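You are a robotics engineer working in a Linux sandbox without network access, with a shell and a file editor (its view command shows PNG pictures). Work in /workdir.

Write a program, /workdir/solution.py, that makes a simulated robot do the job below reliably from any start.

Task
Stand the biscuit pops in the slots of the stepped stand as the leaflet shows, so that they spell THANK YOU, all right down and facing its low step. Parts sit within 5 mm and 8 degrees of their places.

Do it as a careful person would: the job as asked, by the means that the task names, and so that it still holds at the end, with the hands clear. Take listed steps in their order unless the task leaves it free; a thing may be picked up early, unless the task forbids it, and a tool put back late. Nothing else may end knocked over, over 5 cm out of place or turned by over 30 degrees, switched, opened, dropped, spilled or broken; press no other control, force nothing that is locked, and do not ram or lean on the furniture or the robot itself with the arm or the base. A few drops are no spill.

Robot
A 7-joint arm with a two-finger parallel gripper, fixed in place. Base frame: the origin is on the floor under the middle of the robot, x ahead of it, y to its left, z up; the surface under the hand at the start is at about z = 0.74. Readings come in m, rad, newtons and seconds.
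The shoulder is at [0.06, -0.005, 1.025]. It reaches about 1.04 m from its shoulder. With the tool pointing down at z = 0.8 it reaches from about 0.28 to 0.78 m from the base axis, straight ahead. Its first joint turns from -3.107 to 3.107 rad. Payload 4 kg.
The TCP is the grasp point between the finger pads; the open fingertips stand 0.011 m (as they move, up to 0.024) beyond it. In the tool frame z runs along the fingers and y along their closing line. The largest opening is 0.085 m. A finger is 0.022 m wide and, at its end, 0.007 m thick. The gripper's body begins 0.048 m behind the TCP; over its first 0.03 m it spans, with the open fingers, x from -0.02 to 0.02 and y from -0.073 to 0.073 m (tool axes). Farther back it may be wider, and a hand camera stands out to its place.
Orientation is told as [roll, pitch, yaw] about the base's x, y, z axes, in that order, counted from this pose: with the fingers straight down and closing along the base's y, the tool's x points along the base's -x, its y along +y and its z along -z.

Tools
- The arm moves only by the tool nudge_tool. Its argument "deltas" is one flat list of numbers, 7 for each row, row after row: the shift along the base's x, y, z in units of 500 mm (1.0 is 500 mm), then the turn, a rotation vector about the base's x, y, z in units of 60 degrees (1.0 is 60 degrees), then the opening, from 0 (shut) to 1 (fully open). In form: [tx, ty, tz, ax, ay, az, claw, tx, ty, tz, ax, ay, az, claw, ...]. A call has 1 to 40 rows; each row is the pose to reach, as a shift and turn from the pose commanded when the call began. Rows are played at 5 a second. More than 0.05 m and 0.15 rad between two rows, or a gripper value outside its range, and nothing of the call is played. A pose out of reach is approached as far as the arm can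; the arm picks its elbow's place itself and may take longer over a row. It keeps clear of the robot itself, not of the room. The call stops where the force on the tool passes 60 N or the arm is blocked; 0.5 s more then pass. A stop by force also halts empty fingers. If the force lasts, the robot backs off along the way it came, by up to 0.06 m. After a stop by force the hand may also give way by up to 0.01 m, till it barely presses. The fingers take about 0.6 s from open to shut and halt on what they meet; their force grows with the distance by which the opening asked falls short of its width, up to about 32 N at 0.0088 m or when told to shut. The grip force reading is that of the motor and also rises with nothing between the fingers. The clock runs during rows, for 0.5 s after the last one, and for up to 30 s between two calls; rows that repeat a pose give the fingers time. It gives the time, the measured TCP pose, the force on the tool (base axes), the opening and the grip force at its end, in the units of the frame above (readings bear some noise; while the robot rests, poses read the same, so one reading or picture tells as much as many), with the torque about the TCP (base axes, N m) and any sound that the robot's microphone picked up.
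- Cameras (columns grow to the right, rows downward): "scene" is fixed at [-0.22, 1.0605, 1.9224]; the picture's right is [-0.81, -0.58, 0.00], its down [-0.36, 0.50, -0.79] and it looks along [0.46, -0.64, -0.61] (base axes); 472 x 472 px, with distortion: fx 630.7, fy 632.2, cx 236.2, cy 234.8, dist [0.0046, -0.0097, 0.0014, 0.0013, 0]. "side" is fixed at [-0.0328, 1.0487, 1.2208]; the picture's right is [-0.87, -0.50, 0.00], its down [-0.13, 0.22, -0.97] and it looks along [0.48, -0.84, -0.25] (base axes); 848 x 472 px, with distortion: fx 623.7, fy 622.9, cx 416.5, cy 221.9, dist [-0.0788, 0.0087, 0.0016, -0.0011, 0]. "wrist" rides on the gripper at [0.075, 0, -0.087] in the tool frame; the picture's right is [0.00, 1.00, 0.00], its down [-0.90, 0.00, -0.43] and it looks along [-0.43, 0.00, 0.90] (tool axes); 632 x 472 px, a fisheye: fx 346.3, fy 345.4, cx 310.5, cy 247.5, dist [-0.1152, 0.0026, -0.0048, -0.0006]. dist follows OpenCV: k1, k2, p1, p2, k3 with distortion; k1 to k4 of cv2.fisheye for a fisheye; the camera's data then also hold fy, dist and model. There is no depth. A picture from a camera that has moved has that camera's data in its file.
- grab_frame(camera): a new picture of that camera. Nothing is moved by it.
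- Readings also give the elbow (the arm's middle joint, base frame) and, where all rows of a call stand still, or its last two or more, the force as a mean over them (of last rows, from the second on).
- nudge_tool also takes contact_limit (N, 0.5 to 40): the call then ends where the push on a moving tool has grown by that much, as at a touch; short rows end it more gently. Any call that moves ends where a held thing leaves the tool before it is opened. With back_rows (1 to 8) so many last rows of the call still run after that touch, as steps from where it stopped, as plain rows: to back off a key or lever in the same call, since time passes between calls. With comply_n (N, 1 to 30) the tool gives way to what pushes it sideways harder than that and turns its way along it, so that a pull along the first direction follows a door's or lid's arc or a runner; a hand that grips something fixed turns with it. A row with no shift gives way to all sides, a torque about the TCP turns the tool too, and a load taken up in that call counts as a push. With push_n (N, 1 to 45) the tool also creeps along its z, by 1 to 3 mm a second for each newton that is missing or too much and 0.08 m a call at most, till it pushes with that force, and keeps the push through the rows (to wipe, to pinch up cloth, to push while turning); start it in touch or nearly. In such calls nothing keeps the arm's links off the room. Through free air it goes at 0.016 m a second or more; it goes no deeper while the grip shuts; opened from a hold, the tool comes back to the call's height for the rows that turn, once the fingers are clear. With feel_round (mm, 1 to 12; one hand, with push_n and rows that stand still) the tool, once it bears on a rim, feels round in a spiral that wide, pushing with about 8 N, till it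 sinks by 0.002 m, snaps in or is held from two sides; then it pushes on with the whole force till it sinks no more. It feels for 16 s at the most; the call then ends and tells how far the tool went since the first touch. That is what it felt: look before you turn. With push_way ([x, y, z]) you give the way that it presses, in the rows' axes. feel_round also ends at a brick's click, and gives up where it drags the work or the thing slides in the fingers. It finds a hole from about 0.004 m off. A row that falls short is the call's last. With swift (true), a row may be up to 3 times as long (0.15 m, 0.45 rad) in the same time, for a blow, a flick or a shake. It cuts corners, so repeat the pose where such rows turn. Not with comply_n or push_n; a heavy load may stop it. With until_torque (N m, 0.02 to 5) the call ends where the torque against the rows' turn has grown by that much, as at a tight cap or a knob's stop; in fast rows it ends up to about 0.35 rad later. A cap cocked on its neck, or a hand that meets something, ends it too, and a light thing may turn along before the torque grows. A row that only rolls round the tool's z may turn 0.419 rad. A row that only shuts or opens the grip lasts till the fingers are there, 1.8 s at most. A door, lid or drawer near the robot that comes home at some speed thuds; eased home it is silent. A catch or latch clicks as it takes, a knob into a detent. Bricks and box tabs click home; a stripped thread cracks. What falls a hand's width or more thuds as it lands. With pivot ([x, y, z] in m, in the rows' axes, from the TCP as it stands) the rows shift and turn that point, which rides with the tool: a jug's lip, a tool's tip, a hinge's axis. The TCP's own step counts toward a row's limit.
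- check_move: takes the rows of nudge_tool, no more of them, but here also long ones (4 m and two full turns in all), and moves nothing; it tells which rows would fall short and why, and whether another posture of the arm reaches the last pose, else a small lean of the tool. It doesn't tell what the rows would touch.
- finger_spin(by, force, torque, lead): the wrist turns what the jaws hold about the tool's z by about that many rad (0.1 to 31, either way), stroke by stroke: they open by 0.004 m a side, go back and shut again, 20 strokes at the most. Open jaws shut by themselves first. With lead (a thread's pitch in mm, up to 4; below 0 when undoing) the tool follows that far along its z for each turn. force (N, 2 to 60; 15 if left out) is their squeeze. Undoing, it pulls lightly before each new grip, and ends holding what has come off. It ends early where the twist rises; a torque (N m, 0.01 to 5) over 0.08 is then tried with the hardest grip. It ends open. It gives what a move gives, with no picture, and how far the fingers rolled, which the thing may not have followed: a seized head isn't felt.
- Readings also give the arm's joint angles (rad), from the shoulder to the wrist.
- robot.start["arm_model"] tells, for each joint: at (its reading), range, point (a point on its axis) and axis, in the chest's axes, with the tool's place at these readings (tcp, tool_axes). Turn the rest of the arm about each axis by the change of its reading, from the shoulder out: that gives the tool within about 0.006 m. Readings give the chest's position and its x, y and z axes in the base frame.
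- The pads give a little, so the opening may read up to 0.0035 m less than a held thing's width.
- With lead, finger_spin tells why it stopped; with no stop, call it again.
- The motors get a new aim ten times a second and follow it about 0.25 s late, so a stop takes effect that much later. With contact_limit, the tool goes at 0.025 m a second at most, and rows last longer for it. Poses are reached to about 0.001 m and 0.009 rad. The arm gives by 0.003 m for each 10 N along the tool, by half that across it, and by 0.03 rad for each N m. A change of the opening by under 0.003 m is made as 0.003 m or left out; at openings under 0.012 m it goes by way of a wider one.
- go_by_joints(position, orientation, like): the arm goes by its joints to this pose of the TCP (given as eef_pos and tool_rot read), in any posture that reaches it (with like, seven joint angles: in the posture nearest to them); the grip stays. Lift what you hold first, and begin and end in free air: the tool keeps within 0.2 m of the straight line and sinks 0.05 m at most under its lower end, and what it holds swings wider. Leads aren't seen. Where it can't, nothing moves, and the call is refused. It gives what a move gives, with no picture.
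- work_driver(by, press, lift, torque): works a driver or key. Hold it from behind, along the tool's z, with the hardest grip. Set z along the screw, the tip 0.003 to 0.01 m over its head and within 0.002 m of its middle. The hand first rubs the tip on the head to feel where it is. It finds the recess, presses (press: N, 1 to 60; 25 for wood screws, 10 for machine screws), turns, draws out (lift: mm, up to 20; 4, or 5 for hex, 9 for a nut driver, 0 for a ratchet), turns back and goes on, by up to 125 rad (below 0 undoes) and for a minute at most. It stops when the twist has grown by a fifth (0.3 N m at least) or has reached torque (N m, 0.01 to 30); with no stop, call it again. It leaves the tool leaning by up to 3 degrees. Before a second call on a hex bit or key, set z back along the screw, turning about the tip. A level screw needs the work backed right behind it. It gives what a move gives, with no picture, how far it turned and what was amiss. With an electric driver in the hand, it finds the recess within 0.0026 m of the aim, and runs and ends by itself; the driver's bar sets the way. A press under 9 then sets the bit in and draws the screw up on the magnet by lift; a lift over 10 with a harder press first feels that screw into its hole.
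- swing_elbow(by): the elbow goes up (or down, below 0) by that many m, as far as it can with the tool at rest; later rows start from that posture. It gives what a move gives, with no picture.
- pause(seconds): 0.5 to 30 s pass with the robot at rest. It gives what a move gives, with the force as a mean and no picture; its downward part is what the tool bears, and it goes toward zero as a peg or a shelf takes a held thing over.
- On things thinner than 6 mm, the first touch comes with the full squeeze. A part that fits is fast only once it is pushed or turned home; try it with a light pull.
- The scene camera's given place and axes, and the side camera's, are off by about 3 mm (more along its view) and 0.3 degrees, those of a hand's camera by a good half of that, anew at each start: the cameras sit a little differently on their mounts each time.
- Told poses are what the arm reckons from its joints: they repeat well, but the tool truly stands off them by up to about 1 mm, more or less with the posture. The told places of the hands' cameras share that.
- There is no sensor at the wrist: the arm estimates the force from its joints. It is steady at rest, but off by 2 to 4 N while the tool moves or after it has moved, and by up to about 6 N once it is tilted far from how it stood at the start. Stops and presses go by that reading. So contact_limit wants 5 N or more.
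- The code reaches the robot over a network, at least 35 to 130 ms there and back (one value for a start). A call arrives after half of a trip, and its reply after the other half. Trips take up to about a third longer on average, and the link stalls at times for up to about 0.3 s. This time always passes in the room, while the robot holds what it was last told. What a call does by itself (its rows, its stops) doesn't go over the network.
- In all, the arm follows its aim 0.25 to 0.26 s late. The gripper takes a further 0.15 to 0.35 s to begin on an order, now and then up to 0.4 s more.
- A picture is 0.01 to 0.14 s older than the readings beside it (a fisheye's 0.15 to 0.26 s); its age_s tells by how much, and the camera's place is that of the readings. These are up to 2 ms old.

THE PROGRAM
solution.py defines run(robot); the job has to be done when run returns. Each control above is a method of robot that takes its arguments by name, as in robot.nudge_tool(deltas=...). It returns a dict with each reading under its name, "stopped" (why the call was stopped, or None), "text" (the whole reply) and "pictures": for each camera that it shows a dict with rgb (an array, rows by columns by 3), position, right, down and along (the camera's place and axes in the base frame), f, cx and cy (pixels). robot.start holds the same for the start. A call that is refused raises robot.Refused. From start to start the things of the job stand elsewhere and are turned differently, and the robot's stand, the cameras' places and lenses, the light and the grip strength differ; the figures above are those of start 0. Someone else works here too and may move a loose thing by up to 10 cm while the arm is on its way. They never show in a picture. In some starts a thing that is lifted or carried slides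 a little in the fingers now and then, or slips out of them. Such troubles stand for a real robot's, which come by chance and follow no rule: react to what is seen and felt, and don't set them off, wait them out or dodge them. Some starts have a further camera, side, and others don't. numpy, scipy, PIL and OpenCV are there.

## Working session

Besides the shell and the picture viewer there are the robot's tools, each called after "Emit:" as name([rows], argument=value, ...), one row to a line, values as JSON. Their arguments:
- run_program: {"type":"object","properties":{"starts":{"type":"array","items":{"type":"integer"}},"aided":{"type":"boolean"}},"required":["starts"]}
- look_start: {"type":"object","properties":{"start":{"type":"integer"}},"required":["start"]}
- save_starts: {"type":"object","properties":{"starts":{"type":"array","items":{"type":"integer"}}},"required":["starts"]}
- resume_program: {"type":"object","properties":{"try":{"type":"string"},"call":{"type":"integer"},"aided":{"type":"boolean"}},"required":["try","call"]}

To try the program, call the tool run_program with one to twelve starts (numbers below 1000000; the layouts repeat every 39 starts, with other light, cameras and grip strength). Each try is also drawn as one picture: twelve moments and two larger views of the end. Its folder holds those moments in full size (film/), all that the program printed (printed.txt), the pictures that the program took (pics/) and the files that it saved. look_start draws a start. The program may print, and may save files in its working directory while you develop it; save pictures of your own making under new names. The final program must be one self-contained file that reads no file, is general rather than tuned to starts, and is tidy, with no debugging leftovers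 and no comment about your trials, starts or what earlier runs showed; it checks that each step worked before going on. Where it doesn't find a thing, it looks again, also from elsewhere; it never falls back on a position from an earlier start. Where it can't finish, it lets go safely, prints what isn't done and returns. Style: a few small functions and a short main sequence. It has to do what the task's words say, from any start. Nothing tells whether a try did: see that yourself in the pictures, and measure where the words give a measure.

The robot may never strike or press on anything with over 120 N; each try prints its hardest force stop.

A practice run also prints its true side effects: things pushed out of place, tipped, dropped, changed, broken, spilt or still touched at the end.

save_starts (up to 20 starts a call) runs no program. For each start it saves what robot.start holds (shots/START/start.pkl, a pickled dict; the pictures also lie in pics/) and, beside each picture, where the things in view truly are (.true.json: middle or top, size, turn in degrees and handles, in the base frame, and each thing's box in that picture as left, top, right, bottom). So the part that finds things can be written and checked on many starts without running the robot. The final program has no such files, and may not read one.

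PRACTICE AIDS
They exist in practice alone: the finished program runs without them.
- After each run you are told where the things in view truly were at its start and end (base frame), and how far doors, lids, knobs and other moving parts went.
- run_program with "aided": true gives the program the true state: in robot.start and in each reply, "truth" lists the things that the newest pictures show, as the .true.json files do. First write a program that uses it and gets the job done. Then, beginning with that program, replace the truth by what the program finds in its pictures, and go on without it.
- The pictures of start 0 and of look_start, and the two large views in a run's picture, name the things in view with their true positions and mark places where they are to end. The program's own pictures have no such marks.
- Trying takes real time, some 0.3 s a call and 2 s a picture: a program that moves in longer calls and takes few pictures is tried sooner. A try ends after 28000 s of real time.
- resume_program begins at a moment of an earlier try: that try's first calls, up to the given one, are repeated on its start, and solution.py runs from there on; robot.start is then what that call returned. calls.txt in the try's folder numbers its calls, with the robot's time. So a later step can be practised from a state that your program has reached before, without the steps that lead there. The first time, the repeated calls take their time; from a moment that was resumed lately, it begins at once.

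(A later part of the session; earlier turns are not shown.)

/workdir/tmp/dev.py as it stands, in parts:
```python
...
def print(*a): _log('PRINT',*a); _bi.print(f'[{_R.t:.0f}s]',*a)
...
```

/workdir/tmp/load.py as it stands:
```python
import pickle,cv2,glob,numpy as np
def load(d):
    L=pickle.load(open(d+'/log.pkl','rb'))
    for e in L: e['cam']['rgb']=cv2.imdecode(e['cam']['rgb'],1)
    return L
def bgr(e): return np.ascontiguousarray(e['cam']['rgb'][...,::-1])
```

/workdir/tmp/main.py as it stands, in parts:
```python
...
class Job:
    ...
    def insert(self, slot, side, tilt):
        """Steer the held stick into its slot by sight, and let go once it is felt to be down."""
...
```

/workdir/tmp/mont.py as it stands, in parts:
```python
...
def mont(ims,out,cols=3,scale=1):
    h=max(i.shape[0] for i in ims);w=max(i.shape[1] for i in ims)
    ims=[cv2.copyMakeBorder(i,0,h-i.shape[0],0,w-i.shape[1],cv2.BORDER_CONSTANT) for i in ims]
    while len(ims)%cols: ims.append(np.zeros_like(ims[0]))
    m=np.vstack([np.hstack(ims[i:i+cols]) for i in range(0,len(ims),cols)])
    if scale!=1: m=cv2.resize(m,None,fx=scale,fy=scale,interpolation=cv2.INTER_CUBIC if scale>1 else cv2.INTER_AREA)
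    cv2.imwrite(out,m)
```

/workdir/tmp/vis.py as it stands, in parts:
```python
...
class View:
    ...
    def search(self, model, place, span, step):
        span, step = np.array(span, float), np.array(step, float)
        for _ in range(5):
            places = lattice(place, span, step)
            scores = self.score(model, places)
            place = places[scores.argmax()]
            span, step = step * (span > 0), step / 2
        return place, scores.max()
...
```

```bash
cd /workdir && sed -n '240,362p;610,660p' runs/010_start4/out.txt | cut -c1-330 | sed 's/ j \[[^]]*\]//' | cut -c1-300; ls runs/010_start4 runs/010_start4/film
```

```text
GRIP -1 0.0
  #174 t335.6 go 6 p [0.6511, -0.2664, 0.8831] F [-0.3, -0.1, 0.4] o 0.0224 0.0  
  #175 t337.7 feel 8 p [0.6517, -0.2672, 0.8476] F [0.2, -0.9, 0.1] o 0.0224 0.1  
FEEL transfer 0.0
  #176 t339.3 fingers 3 p [0.6518, -0.2671, 0.8477] F [0.9, -1.2, 0.0] o 0.0088 26.4  
  #177 t340.4 go 3 p [0.6512, -0.2667, 0.8833] F [0.2, -0.6, -0.8] o 0.0088 26.3  
  #178 t341.8 go 3 p [0.6214, -0.2671, 0.9551] F [1.3, -1.1, 0.2] o 0.0088 25.8  
  #179 t346.4 go 20 p [0.4819, 0.1102, 0.9551] F [1.2, -1.7, 0.4] o 0.0088 26.3  
  #180 PIC 40 look_from find_slot
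STAND 0.68 [ 0.6018  0.1     0.     -0.1094] ([0.602, 0.099, 0.795], -6.0)
RIM 0.32 [0.3 0.3 0. ]
  #181 t348.6 go 6 p [0.6362, 0.0954, 0.9698] F [-0.4, -0.4, -0.7] o 0.0088 25.9  
  #182 PIC 41 insert transfer
TIP 0.45 [-1.5  6.1  0. ] slide 0.0 1 [ 0.1 -0.9 47. ]
  #183 t349.6 go 2 p [0.6497, 0.097, 0.9699] F [0.5, -0.2, 0.2] o 0.0088 26.3  
  #184 t354.2 feel 20 p [0.6502, 0.0964, 0.9317] F [1.8, -2.3, -0.1] o 0.0088 25.8  
FEEL insert 0.0
  #185 t355.8 fingers 3 p [0.6501, 0.0969, 0.9316] F [0.2, -0.8, -0.1] o 0.0175 0.1  
  #186 t357.5 go 6 p [0.5417, 0.1041, 0.9652] F [0.8, -0.7, 0.1] o 0.0175 0.1  
  #187 PIC 42 is_set fill
POPS (0.006, 0.003) flower:0.67(flower,[-1.  -1.3],2,tilt5)
  #188 t361.3 go 15 p [0.4398, -0.1916, 0.9784] F [1.1, -0.7, -0.7] o 0.0175 0.0  
  #189 PIC 43 look_from find_standing
POPS (0.12, 0.16) heart:0.69(heart,[-0.9 -0.1],-2,tilt2) N:0.65(n,[-1.7 -0.2],0,tilt2) A:0.66(a,[-1.9  0.1],0,tilt2) Y:0.55(y,[-1.9 -0.1],-1,tilt2)
  #190 t369.6 go 20 p [0.4393, 0.2436, 0.9777] F [0.6, -1.1, -0.9] o 0.0175 0.1  
  #191 t372.2 go 10 p [0.4393, 0.3893, 0.9778] F [0.3, -1.8, 0.7] o 0.0175 0.0  
  #192 PIC 44 look_from find_standing
POPS (0.12, 0.16) H:0.70(h,[ 0.3 -2.3],0,tilt5) heart:0.67(heart,[ 0.4 -0.6],2,tilt2) K:0.61(k,[-1.9 -2.3],6,tilt4) T:0.64(t,[-0.4 -0.1],1,tilt3) O:0.51(o,[-0.3 -1.1],-0,tilt5) teddy:0.49(teddy,[-1.2 -0.6],1,tilt1) U:0.54(u,[-1.2 -0.1],0,tilt0)
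  #193 t378.9 go 9 p [0.5251, 0.3956, 0.8828] F [0.8, -0.1, -0.2] o 0.0175 0.0  
  #194 PIC 45 look_from find_standing
POPS (0.012, 0.012) teddy:0.59(teddy,[-1.  -0.7],5,tilt1)
GRIP 1 6.0
  #195 t381.0 go 6 p [0.6336, 0.4174, 0.8827] F [0.3, -1.0, 0.1] o 0.0216 0.0  
  #196 t383.2 feel 8 p [0.633, 0.4175, 0.8481] F [0.0, -2.0, 0.4] o 0.0216 0.1  
FEEL transfer 0.0
  #197 t385.0 fingers 3 p [0.6329, 0.4176, 0.8481] F [-0.4, -2.8, 0.3] o 0.0085 24.9  
  #198 t386.1 go 3 p [0.6337, 0.4181, 0.8821] F [0.5, -0.9, -7.3] o 0.0085 24.5  
  #199 t387.3 go 3 p [0.6058, 0.41, 0.9584] F [0.7, -0.5, -4.8] o 0.0085 25.7  
  #200 t391.4 go 18 p [0.4742, 0.0275, 0.9556] F [1.2, -0.5, -7.2] o 0.0085 25.1  
  #201 PIC 46 look_from find_slot
STAND 0.44 [ 0.6016  0.0966  0.     -0.1148] ([0.602, 0.099, 0.795], -6.0)
RIM 0.3 [-1.3 -0.1  0. ]
  #202 t393.7 go 6 p [0.6271, 0.0134, 0.9699] F [0.0, 0.0, -5.3] o 0.0085 24.4  
  #203 PIC 47 insert transfer
TIP 0.39 [2.2 6.2 0. ] slide 1.0 2 [-0.2  1.5 48. ]
  #204 t394.7 go 2 p [0.6393, 0.0085, 0.97] F [0.3, 0.5, -6.0] o 0.0085 24.4  
  #205 t396.7 feel 20 p [0.6397, 0.0094, 0.9628] F [-0.1, -0.4, -3.9] o 0.0085 24.6 stopped in row 7: the force on the tool changed by as much as was asked; the commanded pose now lies on the row's line, as far along as the tool got 
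FEEL insert 32.0
  #206 t397.4 go 1 p [0.6406, 0.0073, 0.9697] F [-0.2, -0.6, -6.4] o 0.0085 24.7  
  #207 t398.6 go 3 p [0.628, 0.0117, 0.9702] F [1.1, -0.5, -4.5] o 0.0085 24.4  
  #208 PIC 48 insert transfer
TIP 0.37 [4.5 5.4 0. ] slide 2.0 3 [ 0.9  0.6 48. ]
  #209 t399.6 go 2 p [0.638, 0.0079, 0.9694] F [1.0, 0.3, -6.3] o 0.0085 24.9  
  #210 t401.2 feel 20 p [0.6379, 0.0088, 0.9641] F [1.1, -0.4, -2.5] o 0.0085 24.6 stopped in row 5: the force on the tool changed by as much as was asked; the commanded pose now lies on the row's line, as far along as the tool got 
FEEL insert 33.3
  #211 t402.0 go 1 p [0.6385, 0.0082, 0.9697] F [0.9, -0.3, -5.8] o 0.0085 24.5  
  #212 t403.2 go 3 p [0.628, 0.0115, 0.9702] F [0.8, -0.9, -5.5] o 0.0085 24.9  
  #213 PIC 49 insert transfer
TIP 0.39 [-0.4  1.2  0. ] slide 1.0 2 [ 1.  -0.4 48. ]
  #214 t404.2 go 2 p [0.6435, 0.0097, 0.97] F [-0.5, -0.9, -3.3] o 0.0085 24.8  
  #215 t406.0 feel 20 p [0.6432, 0.0088, 0.964] F [0.1, -0.9, -4.3] o 0.0085 24.8 stopped in row 6: the force on the tool changed by as much as was asked; the commanded pose now lies on the row's line, as far along as the tool got 
FEEL insert 33.2
  #216 t406.8 go 1 p [0.6433, 0.0122, 0.9714] F [-0.2, -1.5, -6.2] o 0.0085 24.5  
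PRINT teddy: the stick does not go into its slot
  #217 t407.9 fingers 3 p [0.6432, 0.0118, 0.9711] F [-0.2, -1.4, -6.4] o 0.0085 24.8  
  #218 t409.1 withdraw 3 p [0.6437, 0.0111, 1.0059] F [0.5, 0.2, -7.2] o 0.0085 24.9  
  #219 t413.8 put_down 20 p [0.6053, 0.4092, 0.9556] F [1.2, -0.5, -7.9] o 0.0088 24.8  
  #220 t415.4 put_down 5 p [0.6336, 0.4185, 0.8846] F [0.9, -0.1, 0.2] o 0.0085 24.8  
  #221 t419.8 feel 18 p [0.6342, 0.419, 0.8557] F [1.4, -0.2, -0.2] o 0.0085 24.8 stopped in row 18: the force on the tool changed by as much as was asked; the commanded pose now lies on the row's line, as far along as the tool got THUD
FEEL put_down 7.9
  #222 t421.3 fingers 3 p [0.6332, 0.4184, 0.8556] F [0.7, -1.2, -0.8] o 0.0224 0.0  
  #223 t422.5 put_down 3 p [0.6333, 0.4156, 0.8831] F [1.0, -1.1, -0.5] o 0.0224 0.2  
  #224 t427.1 withdraw 20 p [0.4192, -0.0012, 1.08] F [0.3, -1.4, -1.0] o 0.0224 0.0  
  #225 t427.8 withdraw 1 p [0.4192, -0.0011, 1.08] F [0.1, -1.5, -1.0] o 0.0224 0.1  
  #226 t429.2 joints [0.42, 0.0007, 1.0799] None
  #227 PIC 50 is_set fill
POPS (0.006, 0.003)
  #228 t432.1 go 11 p [0.5337, 0.0238, 0.9654] F [1.4, -0.1, -0.4] o 0.0224 0.1  
  #229 PIC 51 look_from <genexpr>
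POPS (0.006, 0.003)
  #230 t436.8 go 20 p [0.4738, 0.0299, 0.9654] F [0.6, -0.2, -1.1] o 0.0224 0.0  
  #231 t439.7 go 12 p [0.5332, 0.0233, 0.9646] F [-0.2, -1.4, -0.9] o 0.0224 0.0  
  #232 PIC 52 look_from <genexpr>
POPS (0.006, 0.003)
  #233 t443.0 go 13 p [0.4395, -0.1922, 0.9782] F [1.0, -1.2, -0.7] o 0.0224 0.1  
  #234 PIC 53 look_from find_standing
POPS (0.12, 0.16) heart:0.70(heart,[-0.1 -0.9],-2,tilt3) N:0.63(n,[-1.2 -0.1],0,tilt3) Y:0.55(y,[-3.7 -0.5],-1,tilt3) A:0.66(a,[-1.2 -0.8],-1,tilt3)
  #235 t449.9 go 20 p [0.4398, 0.2428, 0.9784] F [0.6, -1.1, -0.5] o 0.0224 0.2  
  #236 t452.4 go 10 p [0.4397, 0.3881, 0.978] F [1.1, -1.5, -1.2] o 0.0224 0.1  
  #237 PIC 54 look_from find_standing
POPS (0.12, 0.16) heart:0.68(heart,[0.8 2.1],1,tilt5) T:0.66(t,[0.2 1.2],1,tilt3) O:0.51(o,[-0.2 -0.7],-0,tilt4) H:0.46(h,[-10.3  -5.3],-1,tilt15) teddy:0.47(teddy,[-0.5 -2.6],6,tilt5) U:0.55(u,[-0.6 -0.9],-0,tilt3)
  #238 t457.7 go 11 p [0.5273, 0.3907, 0.8832] F [0.5, -2.1, 0.2] o 0.0224 0.0  
  #239 PIC 55 look_from find_standing
POPS (0.012, 0.012) teddy:0.52(teddy,[-0.3 -2.2],6,tilt5)
GRIP 1 10.0
  #240 t460.0 go 7 p [0.6299, 0.4288, 0.8828] F [1.0, -0.5, -0.9] o 0.0224 0.0  
  #241 t462.2 feel 8 p [0.6302, 0.4288, 0.8477] F [1.2, -1.5, 0.5] o 0.0224 0.1  
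FEEL transfer 0.0
  #242 t463.8 fingers 3 p [0.6304, 0.4289, 0.8479] F [1.5, -0.9, 0.2] o 0.0085 5.9  
  #243 t465.3 fingers 3 p [0.6304, 0.4289, 0.8479] F [1.0, -0.9, 0.0] o 0.0085 11.6  
  #244 t466.5 fingers 3 p [0.6304, 0.4289, 0.8479] F [0.9, -1.0, -0.1] o 0.0085 19.8  
  #245 t467.6 go 3 p [0.6299, 0.4287, 0.8824] F [1.2, -0.8, -0.7] o 0.0085 20.5  
  #246 t468.8 go 3 p [0.6021, 0.4169, 0.9554] F [1.2, -0.4, -1.2] o 0.0085 20.2  
  #247 t473.2 go 19 p [0.4733, 0.0245, 0.9554] F [1.2, -0.1, -0.9] o 0.0085 20.9  
  #248 PIC 56 look_from find_slot
STAND 0.55 [ 0.6017  0.099   0.     -0.1094] ([0.602, 0.099, 0.795], -6.0)
RIM 0.3 [-0.1 -0.1  0. ]
  #249 t475.3 go 6 p [0.6267, 0.0096, 0.9695] F [0.1, -0.2, -0.2] o 0.0085 20.8  
  #250 PIC 57 insert transfer
TIP 0.24 [0.3 1.4 0. ] slide 2.0 3 [-0.7 -2.5 48. ]
  #251 t476.3 go 2 p [0.64, 0.0087, 0.9701] F [-0.3, -0.9, -1.2] o 0.0085 20.0  
  #252 t480.9 feel 20 p [0.6409, 0.0087, 0.9305] F [1.7, -1.4, -0.2] o 0.0085 20.7  
FEEL insert 0.0
  #253 t482.4 fingers 3 p [0.64, 0.0082, 0.9305] F [1.3, -1.7, -0.2] o 0.0185 0.1  
  #254 t484.2 go 6 p [0.5332, 0.0231, 0.965] F [0.4, -0.6, -0.2] o 0.0185 0.0  
  #255 PIC 58 is_set fill
POPS (0.006, 0.003)
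  #256 t486.7 go 9 p [0.5333, 0.0233, 0.9655] F [0.2, -1.1, -0.9] o 0.0185 0.0  
  #257 PIC 59 look_from <genexpr>
POPS (0.006, 0.003)
  #258 t491.4 go 20 p [0.4738, 0.03, 0.9652] F [0.6, -1.6, -1.0] o 0.0185 0.1  
  #259 t494.3 go 12 p [0.5332, 0.0235, 0.9647] F [-0.1, -0.1, -1.0] o 0.0185 0.1  
  #260 PIC 60 look_from <genexpr>
POPS (0.006, 0.003) T:0.71(t,[-0.6  0.8],1,tilt3)
  #428 t1039.7 go 20 p [0.453, -0.0883, 0.9729] F [0.4, -0.9, -1.1] o 0.0179 0.1  
  #429 t1042.3 go 10 p [0.4395, -0.1908, 0.9787] F [0.2, -1.5, -0.8] o 0.0179 0.0  
  #430 PIC 115 look_from find_standing
POPS (0.12, 0.16) heart:0.70(heart,[-0.1 -0.9],-2,tilt3) A:0.66(a,[-1.  -0.7],-1,tilt3) Y:0.55(y,[-3.8 -0.4],0,tilt3) N:0.64(n,[-1.2 -0. ],0,tilt3)
  #431 t1049.5 go 20 p [0.4399, 0.2441, 0.978] F [1.3, -1.5, -1.0] o 0.0179 0.0  
  #432 t1052.1 go 10 p [0.4392, 0.3897, 0.9784] F [0.7, -1.7, -0.1] o 0.0179 0.1  
  #433 PIC 116 look_from find_standing
POPS (0.12, 0.16) heart:0.68(heart,[0.8 2. ],1,tilt5) U:0.54(u,[-0.7 -0.6],-1,tilt3) O:0.51(o,[ 0.1 -1. ],-2,tilt4) H:0.47(h,[-10.2  -5.9],-2,tilt15)
  #434 t1057.6 go 11 p [0.5633, 0.3089, 0.8832] F [1.0, 0.1, -0.8] o 0.0179 0.1  
  #435 PIC 117 look_from find_standing
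POPS (0.012, 0.012) H:0.53(h,[-11.5 -12.3],10,tilt15)
GRIP 1 0.0
  #436 t1059.9 go 7 p [0.6643, 0.3464, 0.8834] F [-0.3, -1.2, -0.6] o 0.022 0.0  
  #437 t1061.5 feel 8 p [0.6651, 0.3471, 0.8745] F [0.9, -0.4, 1.3] o 0.022 0.1 stopped in row 5: the force on the tool changed by as much as was asked; the commanded pose now lies on the row's line, as far along as the tool got 
FEEL transfer 26.5
PRINT H: something is in the fingers' way
  #438 t1062.6 fingers 3 p [0.6651, 0.3471, 0.8745] F [0.8, -0.4, 1.4] o 0.022 0.2  
  #439 t1063.8 withdraw 3 p [0.6645, 0.3468, 0.9097] F [1.3, -1.1, -0.8] o 0.022 0.0  
  #440 t1068.4 withdraw 20 p [0.4198, -0.0005, 1.08] F [0.2, -0.3, -0.5] o 0.022 0.1  
  #441 t1069.2 joints [0.4207, -0.0, 1.0801] None
  #442 PIC 118 is_set fill
POPS (0.006, 0.003)
  #443 t1072.3 go 12 p [0.4982, 0.1633, 0.9252] F [0.8, -1.7, 0.3] o 0.022 0.2  
  #444 PIC 119 look_from <genexpr>
POPS (0.006, 0.003)
  #445 t1076.9 go 20 p [0.4883, 0.1639, 0.9556] F [1.0, -1.3, -1.8] o 0.022 0.1  
  #446 t1079.5 go 10 p [0.4977, 0.1633, 0.9252] F [0.5, -1.5, -0.6] o 0.022 0.1  
  #447 PIC 120 look_from <genexpr>
POPS (0.006, 0.003)
  #448 t1084.1 go 20 p [0.5013, 0.2934, 0.955] F [0.7, 0.2, 0.2] o 0.022 0.1  
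  #449 t1086.1 go 7 p [0.5679, 0.2937, 0.8829] F [-0.8, 0.0, -0.4] o 0.022 0.0  
  #450 PIC 121 look_from find_standing
POPS (0.012, 0.012) N:0.61(h,[-0.6 -1.3],4,tilt3)
  #451 t1090.9 go 20 p [0.4515, -0.0933, 0.9735] F [1.2, -0.6, 0.3] o 0.022 0.0  
  #452 t1093.1 go 8 p [0.4392, -0.1917, 0.978] F [1.0, -2.0, -0.7] o 0.022 0.0  
  #453 PIC 122 look_from find_standing
POPS (0.12, 0.16) heart:0.70(heart,[ 0.3 -0.7],-2,tilt3) A:0.67(a,[-0.9 -0.4],-1,tilt3) Y:0.55(y,[-3.6 -0.3],-1,tilt3) N:0.64(n,[-1.   0.2],0,tilt3)
  #454 t1100.9 go 20 p [0.4396, 0.2441, 0.9778] F [1.4, -1.2, 0.2] o 0.022 0.1  
  #455 t1103.5 go 10 p [0.4394, 0.3889, 0.978] F [0.6, -0.7, -0.6] o 0.022 0.1  
  #456 PIC 123 look_from find_standing
POPS (0.12, 0.16) heart:0.68(heart,[1. 2.],1,tilt5) H:0.71(h,[ 0.1 -0.9],1,tilt3) U:0.54(u,[-0.8 -0.8],-1,tilt3) O:0.52(o,[ 0.1 -1.8],-0,tilt4)
  #457 t1110.3 go 11 p [0.5579, 0.2856, 0.8828] F [2.4, -1.4, -1.1] o 0.022 0.0  
  #458 PIC 124 look_from find_standing
POPS (0.012, 0.012) H:0.82(h,[-0.5 -0.7],2,tilt3)
GRIP 1 0.0
  #459 t1112.4 go 6 p [0.6624, 0.3207, 0.8826] F [0.9, -0.5, -0.6] o 0.022 0.0  
  #460 t1114.5 feel 8 p [0.6623, 0.3213, 0.8475] F [0.1, -0.6, -0.1] o 0.022 0.0  
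FEEL transfer 0.0
  #461 t1115.9 fingers 3 p [0.6623, 0.3213, 0.8478] F [0.1, -0.4, -0.1] o 0.0108 24.3  
  #462 t1117.0 go 3 p [0.6629, 0.321, 0.8834] F [1.3, -1.2, -1.4] o 0.0108 23.9  
runs/010_start4:
calls.txt
film
film.png
log.pkl
out.txt
pics
printed.txt
solution.py

runs/010_start4/film:
00_0s.png
01_62s.png
02_136s.png
03_224s.png
04_349s.png
05_540s.png
06_823s.png
07_1032s.png
08_1277s.png
09_1588s.png
10_2059s.png
11_2456s.png
```

```bash
cd /workdir && python3 -c "
import sys; sys.path.insert(0,'tmp')
from load import *; from mont import mont
L=load('runs/010_start4')
for i in (45,46,47,49,50,54):
    print(i,[(t['name'].replace(' biscuit pop','').replace('letter ',''),t['centre'],t.get('tilt')) for t in L[i]['truth'] if t['name'].split()[0] in('flower',) or ' k ' in t['name'] or ' h ' in t['name'] or 'block' in t['name']])
mont([bgr(L[i]) for i in (45,46,47,49,50,54)],'tmp/m.png',3)
"
```

```text
45 [('flower', [0.649, 0.096, 0.875], 5), ('h', [0.647, 0.307, 0.794], 5), ('k', [0.622, 0.479, 0.794], 4), ('drying block', [0.601, 0.386, 0.754], 0)]
46 [('flower', [0.649, 0.096, 0.875], 5), ('h', [0.46, -0.088, 0.887], 13), ('k', [0.475, 0.085, 0.905], 11), ('drying block', [0.438, 0.007, 0.853], 8), ('waiting block', [0.616, -0.195, 0.754], 0)]
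47 [('flower', [0.729, 0.141, 0.745], 90), ('h', [0.613, -0.103, 0.9], 12), ('k', [0.628, 0.07, 0.919], 12), ('drying block', [0.59, -0.006, 0.868], 8)]
49 [('flower', [0.729, 0.141, 0.745], 90), ('h', [0.613, -0.104, 0.901], 12), ('k', [0.629, 0.069, 0.916], 12), ('drying block', [0.591, -0.008, 0.865], 7)]
50 [('flower', [0.729, 0.141, 0.745], 90), ('h', [0.662, 0.33, 0.805], 15), ('k', [0.372, 0.865, 0.006], 90), ('waiting block', [0.616, -0.195, 0.754], 0)]
54 [('flower', [0.729, 0.141, 0.745], 90), ('h', [0.662, 0.33, 0.805], 15), ('k', [0.372, 0.865, 0.006], 90), ('drying block', [0.605, 0.392, 0.754], 0)]
```

View /workdir/tmp/m.png

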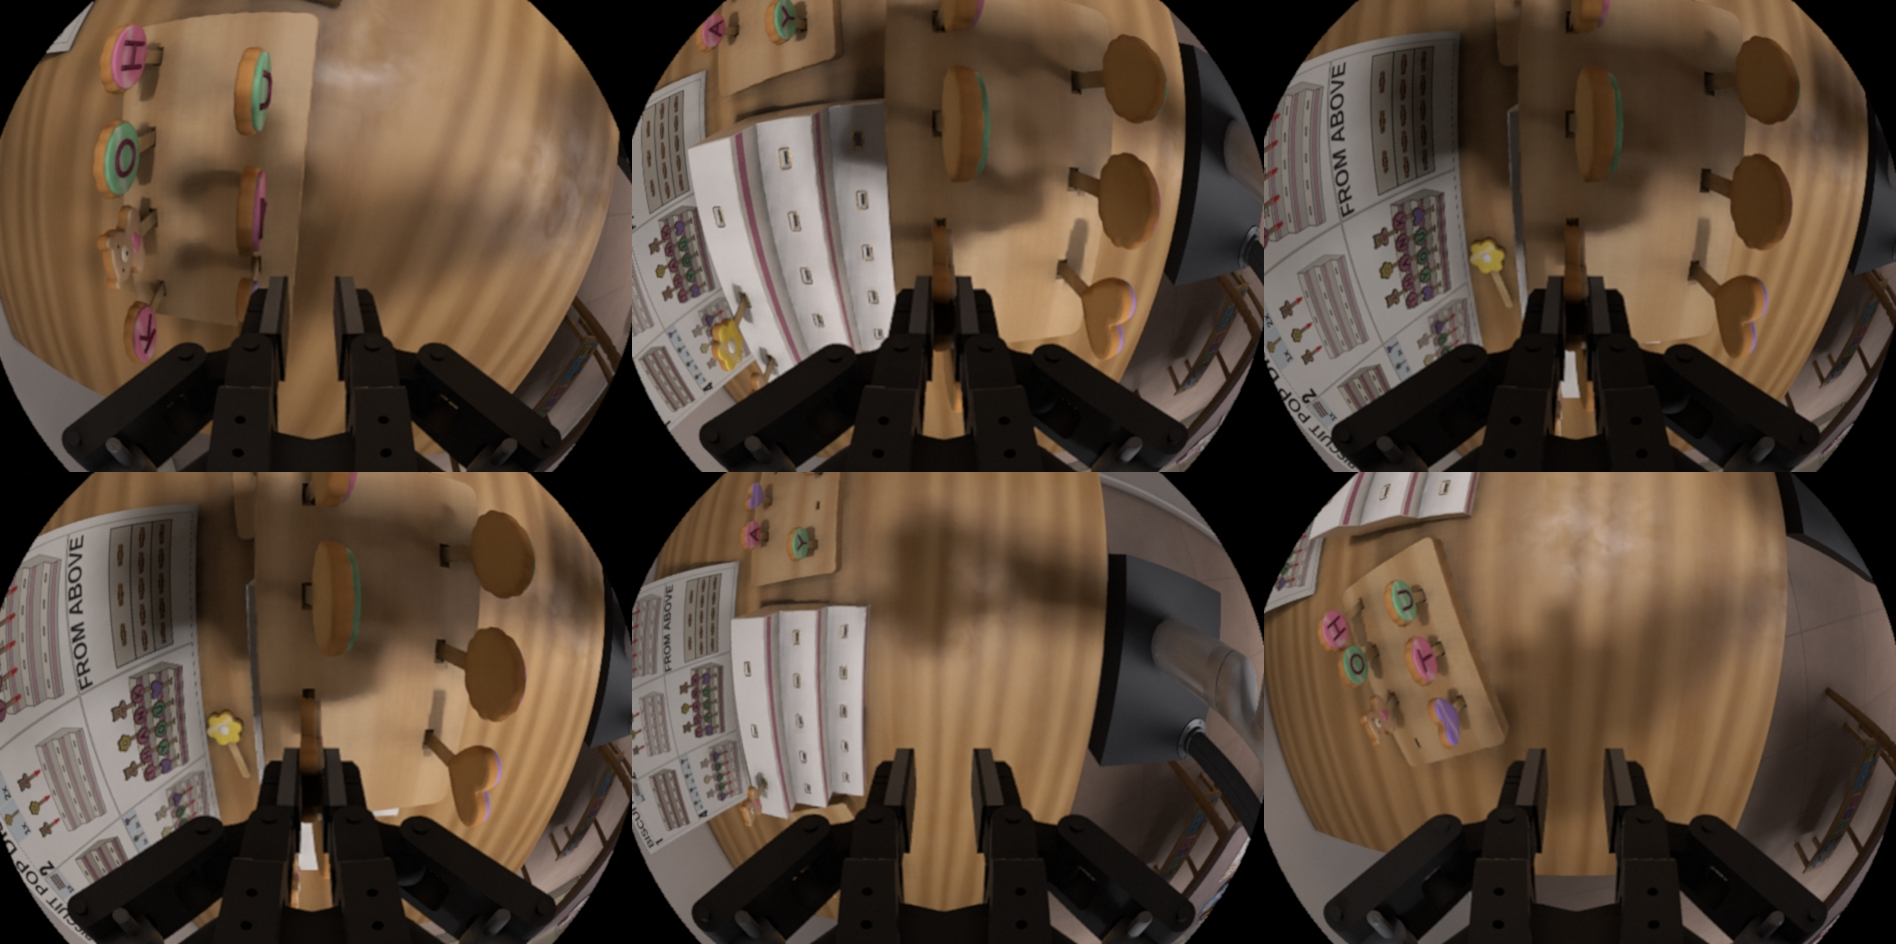

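```bash
cd /workdir && cat > tmp/lifts.py <<'E'
import re,sys,glob
for d in sys.argv[1:]:
    lines=open(d+'/out.txt').read().split('\n'); pop=None
    print(d)
    for i,l in enumerate(lines):
        if l.startswith('POPS (0.012'): pop=l[20:]
        if l.startswith('GRIP'): grip=l
        if l.startswith('FEEL transfer 0'):
            j=i+1
            while 'fingers' in lines[j]: j+=1
            F=lambda s: re.search(r'F (\[[^]]*\]) o (\S+ \S+)',s).groups()
            try: print('  ',pop,grip,F(lines[i-1])[0],F(lines[j-1]),F(lines[j])[0],F(lines[j+1])[0])
            except Exception as e: print('  ?',e)
E
python3 tmp/lifts.py runs/010_start13 runs/010_start3 runs/010_start4 runs/010_start26
```

```text
runs/010_start13
   teddy:0.55(teddy,[-1.1 -0.9],-1,tilt2) GRIP -1 0.0 [-0.3, -0.3, 0.2] ('[-0.4, -0.3, 0.2]', '0.0092 19.4') [-0.2, 0.3, 0.2] [-0.2, -0.5, -1.3]
   flower:0.64(flower,[-0.3 -0. ],1,tilt2) GRIP -1 16.0 [0.4, 0.4, 1.0] ('[0.6, 0.5, 1.0]', '0.0092 15.1') [-0.4, 0.6, -2.0] [0.7, 0.6, -0.6]
   teddy:0.58(teddy,[ 0.6 -0.5],2,tilt2) GRIP 1 0.0 [0.7, -0.2, 0.7] ('[0.2, 1.1, 0.1]', '0.0092 18.0') [-0.1, 0.3, -2.1] [-0.1, 0.2, -0.1]
   T:0.75(t,[-0.5 -0.4],1,tilt2) GRIP 1 0.0 [0.2, 1.6, 0.3] ('[0.1, 1.6, 0.2]', '0.0108 16.9') [-0.4, -0.5, -1.8] [-0.2, 0.3, 0.3]
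   H:0.77(h,[-0.1 -0.4],0,tilt2) GRIP -1 0.0 [0.0, 0.1, 0.0] ('[0.0, 0.1, 0.0]', '0.0108 17.0') [0.5, -0.3, -2.0] [0.7, -0.5, 0.4]
   A:0.75(a,[-1.  -0.6],-1,tilt2) GRIP -1 0.0 [-0.3, 0.4, 0.3] ('[-0.1, 0.9, -0.2]', '0.0108 17.0') [-0.4, 0.0, -0.5] [-0.1, -0.1, -0.1]
   N:0.77(n,[-1.9 -0.3],-2,tilt2) GRIP -1 0.0 [-0.3, 0.0, 0.0] ('[-0.4, 0.1, 0.0]', '0.0108 16.7') [-0.6, -0.5, -0.9] [0.1, -0.2, -0.4]
   K:0.75(k,[-0.6 -0.6],2,tilt2) GRIP 1 0.0 [-0.4, 0.9, 0.1] ('[-0.5, 0.9, 0.2]', '0.0108 17.2') [0.5, -0.1, -0.4] [-0.5, -0.8, -0.3]
   heart:0.79(heart,[-1.   0.5],-2,tilt2) GRIP -1 6.0 [-0.5, 0.1, -0.1] ('[-0.4, 0.1, -0.1]', '0.0092 15.6') [-0.4, 0.6, -2.0] [0.0, -0.2, -1.6]
   Y:0.72(y,[-1.3 -0.4],-1,tilt3) GRIP -1 0.0 [-1.0, -0.3, -0.2] ('[-0.9, -0.3, -0.3]', '0.0108 16.6') [-0.7, 1.4, -2.0] [-0.2, 0.5, -0.4]
   O:0.73(o,[-0.5 -0.6],0,tilt2) GRIP 1 0.0 [1.3, 0.6, -0.5] ('[0.9, 0.8, 1.1]', '0.0108 17.9') [0.2, 0.2, -0.8] [0.0, 0.4, -0.8]
   U:0.74(u,[-0.4 -0.5],0,tilt2) GRIP 1 0.0 [-0.5, 0.0, -0.1] ('[-0.6, 0.0, -0.2]', '0.0108 17.4') [0.2, 1.0, -1.3] [0.8, 0.8, -0.7]
   heart:0.78(heart,[-0.  -0.3],1,tilt2) GRIP 1 0.0 [0.3, 0.9, -1.2] ('[0.4, 1.0, -1.1]', '0.0092 20.6') [0.6, 1.2, -0.3] [0.6, 0.1, -0.9]
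runs/010_start3
   teddy:0.57(teddy,[-0.6 -0.4],-1,tilt2) GRIP 1 2.0 [0.5, -0.9, 1.1] ('[1.0, -1.0, 0.7]', '0.0087 22.6') [0.3, 1.2, -2.2] [0.9, -1.6, 0.3]
   teddy:0.58(teddy,[-0.1 -0.7],2,tilt2) GRIP 1 2.0 [0.4, 0.0, 1.6] ('[2.0, -0.8, 3.0]', '0.0087 16.1') [-0.7, 0.4, -0.3] [1.5, -0.1, -0.9]
   teddy:0.59(teddy,[0.5 0.1],1,tilt3) GRIP 1 2.0 [-0.3, 0.0, 2.2] ('[0.9, -1.4, 1.3]', '0.0087 17.8') [1.0, 0.1, -2.0] [1.1, -0.2, -0.4]
   teddy:0.59(teddy,[0.1 1.7],-1,tilt5) GRIP 1 4.0 [0.6, 0.6, 0.1] ('[1.2, -1.7, 0.3]', '0.0084 22.1') [-0.2, 0.0, -0.5] [0.9, 0.4, 0.2]
   flower:0.65(flower,[ 0.1 -0.2],2,tilt2) GRIP -1 20.0 [-0.5, 1.4, 1.0] ('[-0.6, 1.2, 1.1]', '0.0087 22.5') [-0.5, 1.0, 0.3] [0.4, 0.2, -0.2]
   teddy:0.58(teddy,[-1.7  0.5],1,tilt3) GRIP 1 0.0 [-0.1, 0.3, 0.9] ('[-1.8, 0.4, 0.7]', '0.0081 22.6') [-0.4, 0.6, -1.2] [0.2, -0.6, -0.8]
   T:0.76(t,[0.2 0.5],0,tilt3) GRIP 1 0.0 [1.1, -0.3, 1.0] ('[1.1, -0.3, 0.8]', '0.0109 18.8') [0.1, 0.5, -0.8] [-0.4, 0.3, -0.6]
   H:0.78(h,[-0.4 -0.1],0,tilt3) GRIP 1 0.0 [0.4, 1.4, 1.5] ('[0.6, 1.0, 0.5]', '0.0109 18.4') [0.5, 0.0, -3.1] [0.3, 0.6, -0.2]
   A:0.76(a,[-1.5  0. ],-2,tilt2) GRIP -1 4.0 [-0.2, 0.6, 1.4] ('[-0.6, 0.4, 1.5]', '0.0109 18.7') [0.5, 0.2, -0.2] [-0.6, 1.2, 0.0]
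   N:0.77(n,[-1.4 -0.2],-1,tilt2) GRIP -1 0.0 [1.6, 1.1, 1.5] ('[1.3, 2.2, 0.9]', '0.0104 18.7') [0.6, 0.2, -1.6] [0.8, 0.5, -1.4]
   K:0.74(k,[-0.8  0.4],1,tilt3) GRIP 1 8.0 [0.9, 0.4, 0.2] ('[0.9, 0.2, 0.2]', '0.0109 19.0') [1.4, -0.4, -0.8] [1.1, 0.8, -0.3]
   heart:0.80(heart,[-0.3 -0.1],-2,tilt2) GRIP -1 14.0 [0.2, 0.7, 1.8] ('[0.1, 1.4, 1.7]', '0.0084 21.3') [-1.4, 1.5, -1.0] [0.8, 1.2, -0.2]
   Y:0.73(y,[-1.4  0.1],-2,tilt2) GRIP -1 0.0 [0.5, 0.7, 1.5] ('[0.6, 0.7, 3.3]', '0.0109 18.9') [0.0, 0.4, -0.4] [0.7, 1.5, -0.3]
   O:0.75(o,[-0.  -0.4],-1,tilt3) GRIP 1 0.0 [0.3, 0.3, 0.5] ('[0.1, 0.1, 0.5]', '0.0109 19.3') [0.2, 1.7, -0.9] [0.8, 0.6, -1.3]
   U:0.76(u,[-0.7 -0.3],1,tilt3) GRIP 1 0.0 [1.5, 0.7, 0.8] ('[1.7, 0.6, 0.8]', '0.0109 18.3') [0.4, 0.7, -1.7] [0.9, -0.1, -0.3]
   heart:0.78(heart,[ 0.4 -0.1],0,tilt3) GRIP 1 0.0 [1.3, -0.3, 0.8] ('[3.1, -0.6, 0.9]', '0.0087 20.7') [-0.1, 0.9, -0.7] [0.1, -0.3, -0.5]
runs/010_start4
   teddy:0.55(teddy,[-1.3 -0.3],-1,tilt2) GRIP -1 0.0 [0.9, -0.7, 0.3] ('[0.9, -0.8, 0.1]', '0.0088 26.1') [0.6, 0.2, -0.6] [0.9, -1.6, -1.1]
   teddy:0.55(teddy,[0.1 0.2],4,tilt2) GRIP 1 2.0 [0.4, -1.7, 0.8] ('[0.8, -1.7, 0.2]', '0.0088 25.7') [0.1, -0.1, -0.8] [1.0, -0.1, -1.6]
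   teddy:0.57(teddy,[-0.7 -0.1],4,tilt1) GRIP 1 4.0 [0.9, -0.9, -0.8] ('[1.4, -0.1, -1.1]', '0.0088 26.8') [1.0, -0.6, -1.5] [0.2, -1.5, -0.7]
   teddy:0.57(teddy,[0.3 0. ],4,tilt3) GRIP 1 4.0 [0.4, -1.3, -0.1] ('[1.1, -1.2, 0.3]', '0.0085 20.2') [0.1, -1.3, -0.7] [0.2, -0.3, -0.4]
   flower:0.64(flower,[0.1 0.3],1,tilt2) GRIP -1 0.0 [0.2, -0.9, 0.1] ('[0.9, -1.2, 0.0]', '0.0088 26.4') [0.2, -0.6, -0.8] [1.3, -1.1, 0.2]
   teddy:0.59(teddy,[-1.  -0.7],5,tilt1) GRIP 1 6.0 [0.0, -2.0, 0.4] ('[-0.4, -2.8, 0.3]', '0.0085 24.9') [0.5, -0.9, -7.3] [0.7, -0.5, -4.8]
   teddy:0.52(teddy,[-0.3 -2.2],6,tilt5) GRIP 1 10.0 [1.2, -1.5, 0.5] ('[0.9, -1.0, -0.1]', '0.0085 19.8') [1.2, -0.8, -0.7] [1.2, -0.4, -1.2]
   T:0.77(t,[-0.6  0.7],1,tilt3) GRIP 1 0.0 [1.1, -1.5, -0.6] ('[1.6, -1.0, -0.6]', '0.0108 23.3') [2.4, -0.4, -1.4] [0.9, -0.8, -0.6]
   H:0.82(h,[-0.5 -0.7],2,tilt3) GRIP 1 0.0 [0.1, -0.6, -0.1] ('[0.1, -0.4, -0.1]', '0.0108 24.3') [1.3, -1.2, -1.4] [0.4, -0.8, -1.4]
   A:0.75(a,[-1.1 -0.3],-2,tilt3) GRIP -1 0.0 [1.0, -1.1, -0.4] ('[1.2, -1.3, -0.3]', '0.0108 24.0') [-0.9, -0.9, -0.4] [1.4, -1.4, -0.8]
   N:0.77(n,[-1.4  0.2],-1,tilt3) GRIP -1 0.0 [0.5, -2.1, -0.8] ('[2.2, -1.7, -0.6]', '0.0108 23.6') [0.5, -1.7, -1.3] [-0.6, -1.6, -1.4]
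   heart:0.77(heart,[0.7 1.5],1,tilt5) GRIP 1 0.0 [1.2, -1.1, 1.1] ('[0.8, -0.4, 0.9]', '0.0085 26.1') [1.4, -1.2, 0.4] [0.4, -0.6, -0.9]
   Y:0.71(y,[-3.4 -0. ],-4,tilt3) GRIP -1 0.0 [0.3, -0.7, 0.4] ('[-0.6, -1.0, -0.5]', '0.0108 22.4') [1.3, -1.0, 0.8] [1.0, -1.5, 0.2]
   O:0.71(o,[-0.7 -1.7],1,tilt4) GRIP 1 0.0 [1.6, -1.0, 0.9] ('[1.5, -0.9, 1.1]', '0.0108 24.9') [0.6, 0.0, -0.4] [0.7, -0.3, -0.1]
   U:0.72(u,[-0.9 -1. ],2,tilt3) GRIP 1 0.0 [1.2, 0.1, 1.9] ('[1.3, 0.0, 2.1]', '0.0108 21.8') [0.7, -1.0, -0.7] [0.9, -0.2, -1.4]
   heart:0.79(heart,[0.3 0.2],-2,tilt3) GRIP -1 0.0 [2.8, 0.2, 1.0] ('[3.1, 0.1, 0.7]', '0.0092 26.8') [0.0, -0.7, -0.2] [0.5, 0.2, 0.2]
runs/010_start26
   teddy:0.57(teddy,[-1.8 -0. ],-2,tilt2) GRIP -1 0.0 [0.3, 0.8, -0.5] ('[0.6, 0.2, -1.3]', '0.0092 18.1') [-1.1, -0.8, -2.2] [0.2, 0.2, -2.3]
   teddy:0.60(teddy,[-1.4  1.2],2,tilt2) GRIP 1 0.0 [-1.9, -0.6, 0.1] ('[-2.0, -1.5, -2.0]', '0.0092 18.9') [0.1, -0.2, -1.9] [-0.3, -1.2, -1.4]
   teddy:0.59(teddy,[-1.   0.8],2,tilt3) GRIP 1 0.0 [0.2, 1.2, -1.4] ('[0.5, 1.2, -1.3]', '0.0092 19.8') [0.4, -1.0, -4.1] [-0.9, 0.0, -0.6]
   teddy:0.59(teddy,[-1.4  0.2],2,tilt2) GRIP 1 0.0 [-0.3, 0.5, -1.1] ('[-0.4, -0.2, -0.4]', '0.0092 20.1') [0.4, -1.2, -2.8] [0.2, -0.8, -0.4]
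   flower:0.65(flower,[-0.6  1.7],1,tilt2) GRIP -1 0.0 [0.3, -0.1, 0.2] ('[0.6, 0.1, 2.0]', '0.0092 14.8') [0.2, 0.3, -1.7] [-0.3, -0.3, -1.4]
   teddy:0.59(teddy,[-1.3  0.3],4,tilt1) GRIP 1 0.0 [-0.9, 0.5, 0.1] ('[-1.0, 0.3, 0.2]', '0.0088 19.4') [0.1, 0.2, -0.9] [-1.0, 0.4, -0.2]
   T:0.75(t,[-1.5  0. ],1,tilt3) GRIP 1 0.0 [0.2, -0.5, -1.1] ('[0.1, -0.3, -0.9]', '0.0107 15.9') [-0.3, 0.2, -1.2] [0.1, -1.0, -0.8]
   H:0.78(h,[-1.6 -0.4],1,tilt4) GRIP -1 0.0 [-0.8, 0.2, -0.1] ('[-1.0, 0.2, -0.2]', '0.0107 16.1') [-0.5, 0.6, -0.7] [-0.7, 0.6, 0.0]
   A:0.74(a,[-1.3  0.8],-1,tilt2) GRIP -1 0.0 [0.4, -0.2, 1.7] ('[-0.4, 0.0, -0.8]', '0.0107 15.6') [-0.3, 0.3, -1.2] [0.6, -0.4, -0.8]
   N:0.76(n,[-1.2  0.7],-1,tilt2) GRIP -1 0.0 [-1.0, 0.0, -0.8] ('[-0.9, 0.0, -0.7]', '0.0107 16.0') [0.2, -0.5, -1.0] [0.1, 0.1, -1.1]
   K:0.73(k,[-1.7  0.6],2,tilt3) GRIP 1 8.0 [-0.4, -0.8, 0.1] ('[-0.5, -0.7, 0.1]', '0.0107 16.1') [-0.4, 0.6, -1.5] [-0.2, -0.3, 0.0]
   heart:0.78(heart,[-0.7  1.2],-2,tilt2) GRIP -1 0.0 [0.0, 0.5, 0.5] ('[-0.1, 0.5, 0.6]', '0.0092 14.6') [-0.5, -0.6, -1.4] [-0.1, 0.4, -1.1]
   Y:0.70(y,[-1.6  1.4],-2,tilt2) GRIP -1 0.0 [0.2, 0.1, -0.2] ('[0.0, -0.1, -0.1]', '0.0107 15.6') [0.0, -0.3, -1.5] [-0.2, 1.2, -1.4]
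   O:0.73(o,[-1.1 -0.6],-0,tilt4) GRIP 1 0.0 [-0.6, 0.3, -0.3] ('[-0.8, 0.3, -0.3]', '0.0107 16.3') [-0.4, -0.3, -1.1] [-0.4, -0.8, -1.2]
   U:0.73(u,[-1.6 -1.4],1,tilt4) GRIP 1 0.0 [0.4, -1.2, -0.9] ('[0.2, -1.2, -0.9]', '0.0107 16.6') [-0.5, -0.2, -1.4] [1.0, 2.2, -0.7]
   heart:0.78(heart,[-0.5 -1. ],2,tilt3) GRIP 1 0.0 [-1.1, 0.9, 0.7] ('[-0.6, 0.8, 0.6]', '0.0092 14.1') [-1.2, 0.0, -1.2] [-0.1, 0.1, -0.7]
```

```bash
cd /workdir && python3 -c "
import sys; sys.path.insert(0,'tmp')
from load import *
for r in ('010_start13','010_start3','010_start4','010_start26'):
  L=load('runs/'+r); last={}
  print(r)
  for i,e in enumerate(L):
    for t in e['truth'] or []:
        if 'block' in t['name'] or 'stand' in t['name']:
            s=(t['centre'],t['yaw'])
            if last.get(t['name'])!=s: print('  ',i,e['tag'],t['name'],s,t['size'] if t['name'] not in last else ''); last[t['name']]=s
" | head -70; python3 -c "
import json,glob
f=glob.glob('/workdir/start0/pics/*.true.json')+glob.glob('/workdir/shots/0/pics/*.true.json')
print(f); 
for t in json.load(open(f[0]))[:4] if isinstance(json.load(open(f[0])),list) else json.load(open(f[0])).items(): print(t)
" | cut -c1-900
```

```text
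010_start13
   0 find_stand prepare stepped stand ([0.564, -0.101, 0.795], -87.0) [0.28, 0.15, 0.11]
   0 find_stand prepare drying block ([0.588, 0.178, 0.754], -91.0) [0.23, 0.13, 0.028]
   1 look_from prepare waiting block ([0.616, -0.395, 0.754], -90.0) [0.23, 0.13, 0.028]
010_start3
   0 find_stand prepare stepped stand ([0.676, -0.063, 0.795], -98.0) [0.28, 0.15, 0.11]
   1 look_from prepare drying block ([0.666, 0.241, 0.754], -94.0) [0.23, 0.13, 0.028]
   3 look_from prepare waiting block ([0.666, -0.345, 0.754], -90.0) [0.23, 0.13, 0.028]
   15 look_from find_slot drying block ([0.665, 0.241, 0.754], -94.0) 
   17 insert transfer stepped stand ([0.678, -0.063, 0.795], -99.0) 
   25 look_from find_slot drying block ([0.664, 0.242, 0.754], -93.0) 
   27 insert transfer stepped stand ([0.679, -0.062, 0.795], -99.0) 
   35 look_from find_slot drying block ([0.663, 0.242, 0.754], -93.0) 
   37 insert transfer stepped stand ([0.679, -0.062, 0.795], -100.0) 
   38 insert transfer stepped stand ([0.68, -0.062, 0.795], -100.0) 
   52 look_from find_standing drying block ([0.664, 0.242, 0.754], -93.0) 
010_start4
   0 find_stand prepare stepped stand ([0.601, 0.098, 0.795], -95.0) [0.28, 0.15, 0.11]
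   0 find_stand prepare waiting block ([0.616, -0.195, 0.754], -90.0) [0.23, 0.13, 0.028]
   1 look_from prepare drying block ([0.596, 0.39, 0.754], -89.0) [0.23, 0.13, 0.028]
   17 insert transfer stepped stand ([0.601, 0.098, 0.795], -96.0) 
   19 is_set fill stepped stand ([0.602, 0.098, 0.795], -96.0) 
   25 look_from find_slot drying block ([0.601, 0.387, 0.754], -82.0) 
   27 insert transfer stepped stand ([0.602, 0.099, 0.795], -96.0) 
   30 look_from <genexpr> drying block ([0.602, 0.386, 0.754], -82.0) 
   35 look_from find_slot drying block ([0.601, 0.386, 0.754], -82.0) 
   46 look_from find_slot drying block ([0.438, 0.007, 0.853], -95.0) 
   47 insert transfer drying block ([0.59, -0.006, 0.868], -95.0) 
   48 insert transfer drying block ([0.592, -0.007, 0.866], -95.0) 
   49 insert transfer drying block ([0.591, -0.008, 0.865], -95.0) 
   54 look_from find_standing drying block ([0.605, 0.392, 0.754], -73.0) 
   65 look_from find_standing drying block ([0.604, 0.392, 0.754], -72.0) 
   234 look_from find_slot drying block ([0.603, 0.391, 0.754], -72.0) 
   240 find_stand find_slot waiting block ([0.619, -0.195, 0.754], -91.0) 
   245 look_from find_slot drying block ([0.604, 0.391, 0.754], -72.0) 
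   252 is_set fill drying block ([0.603, 0.391, 0.754], -72.0) 
   254 look_from find_slot waiting block ([0.618, -0.195, 0.754], -92.0) 
010_start26
   0 find_stand prepare stepped stand ([0.592, 0.047, 0.795], -90.0) [0.28, 0.15, 0.11]
   1 look_from prepare drying block ([0.616, 0.328, 0.754], -91.0) [0.23, 0.13, 0.028]
   1 look_from prepare waiting block ([0.592, -0.247, 0.754], -81.0) [0.23, 0.13, 0.028]
   17 insert transfer stepped stand ([0.594, 0.048, 0.795], -91.0) 
   25 look_from find_slot drying block ([0.615, 0.328, 0.754], -90.0) 
   27 insert transfer stepped stand ([0.597, 0.049, 0.795], -92.0) 
   37 insert transfer stepped stand ([0.598, 0.05, 0.795], -93.0) 
   39 look_from find_standing stepped stand ([0.599, 0.05, 0.795], -93.0) 
   51 look_from find_standing drying block ([0.621, 0.326, 0.754], -85.0) 
['/workdir/shots/0/pics/000_wrist.true.json', '/workdir/shots/0/pics/000_side.true.json', '/workdir/shots/0/pics/000_scene.true.json']
('time_s', 0.0)
('things', [{'name': 'stepped stand', 'centre': [0.623, -0.017, 0.795], 'size': [0.28, 0.15, 0.11], 'yaw': -84.0, 'tilt': 0, 'foot_top_z': [0.74, 0.85], 'box': [262, 212, 472, 360]}, {'name': 'teddy biscuit pop', 'centre': [0.644, 0.316, 0.794], 'size': [0.044, 0.009, 0.096], 'yaw': -99.0, 'tilt': 2, 'foot_top_z': [0.746, 0.842], 'box': [531, 278, 561, 308]}, {'name': 'flower biscuit pop', 'centre': [0.652, -0.367, 0.793], 'size': [0.044, 0.009, 0.094], 'yaw': -90.0, 'tilt': 2, 'foot_top_z': [0.746, 0.84], 'box': [121, 287, 151, 317]}, {'name': 'teddy biscuit pop', 'centre': [0.576, -0.28, 0.794], 'size': [0.044, 0.009, 0.096], 'yaw': -90.0, 'tilt': 2, 'foot_top_z': [0.746, 0.842], 'box': [156, 248, 190, 274]}, {'name': 'letter t biscuit pop', 'centre': [0.563, 0.3, 0.794], 'size': [0.044, 0.011, 0.096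], 'yaw': -99.0, 'tilt': 2, 'foot_top_z': [0.746, 0.842], 'box': [538, 241, 566, 263]},
```

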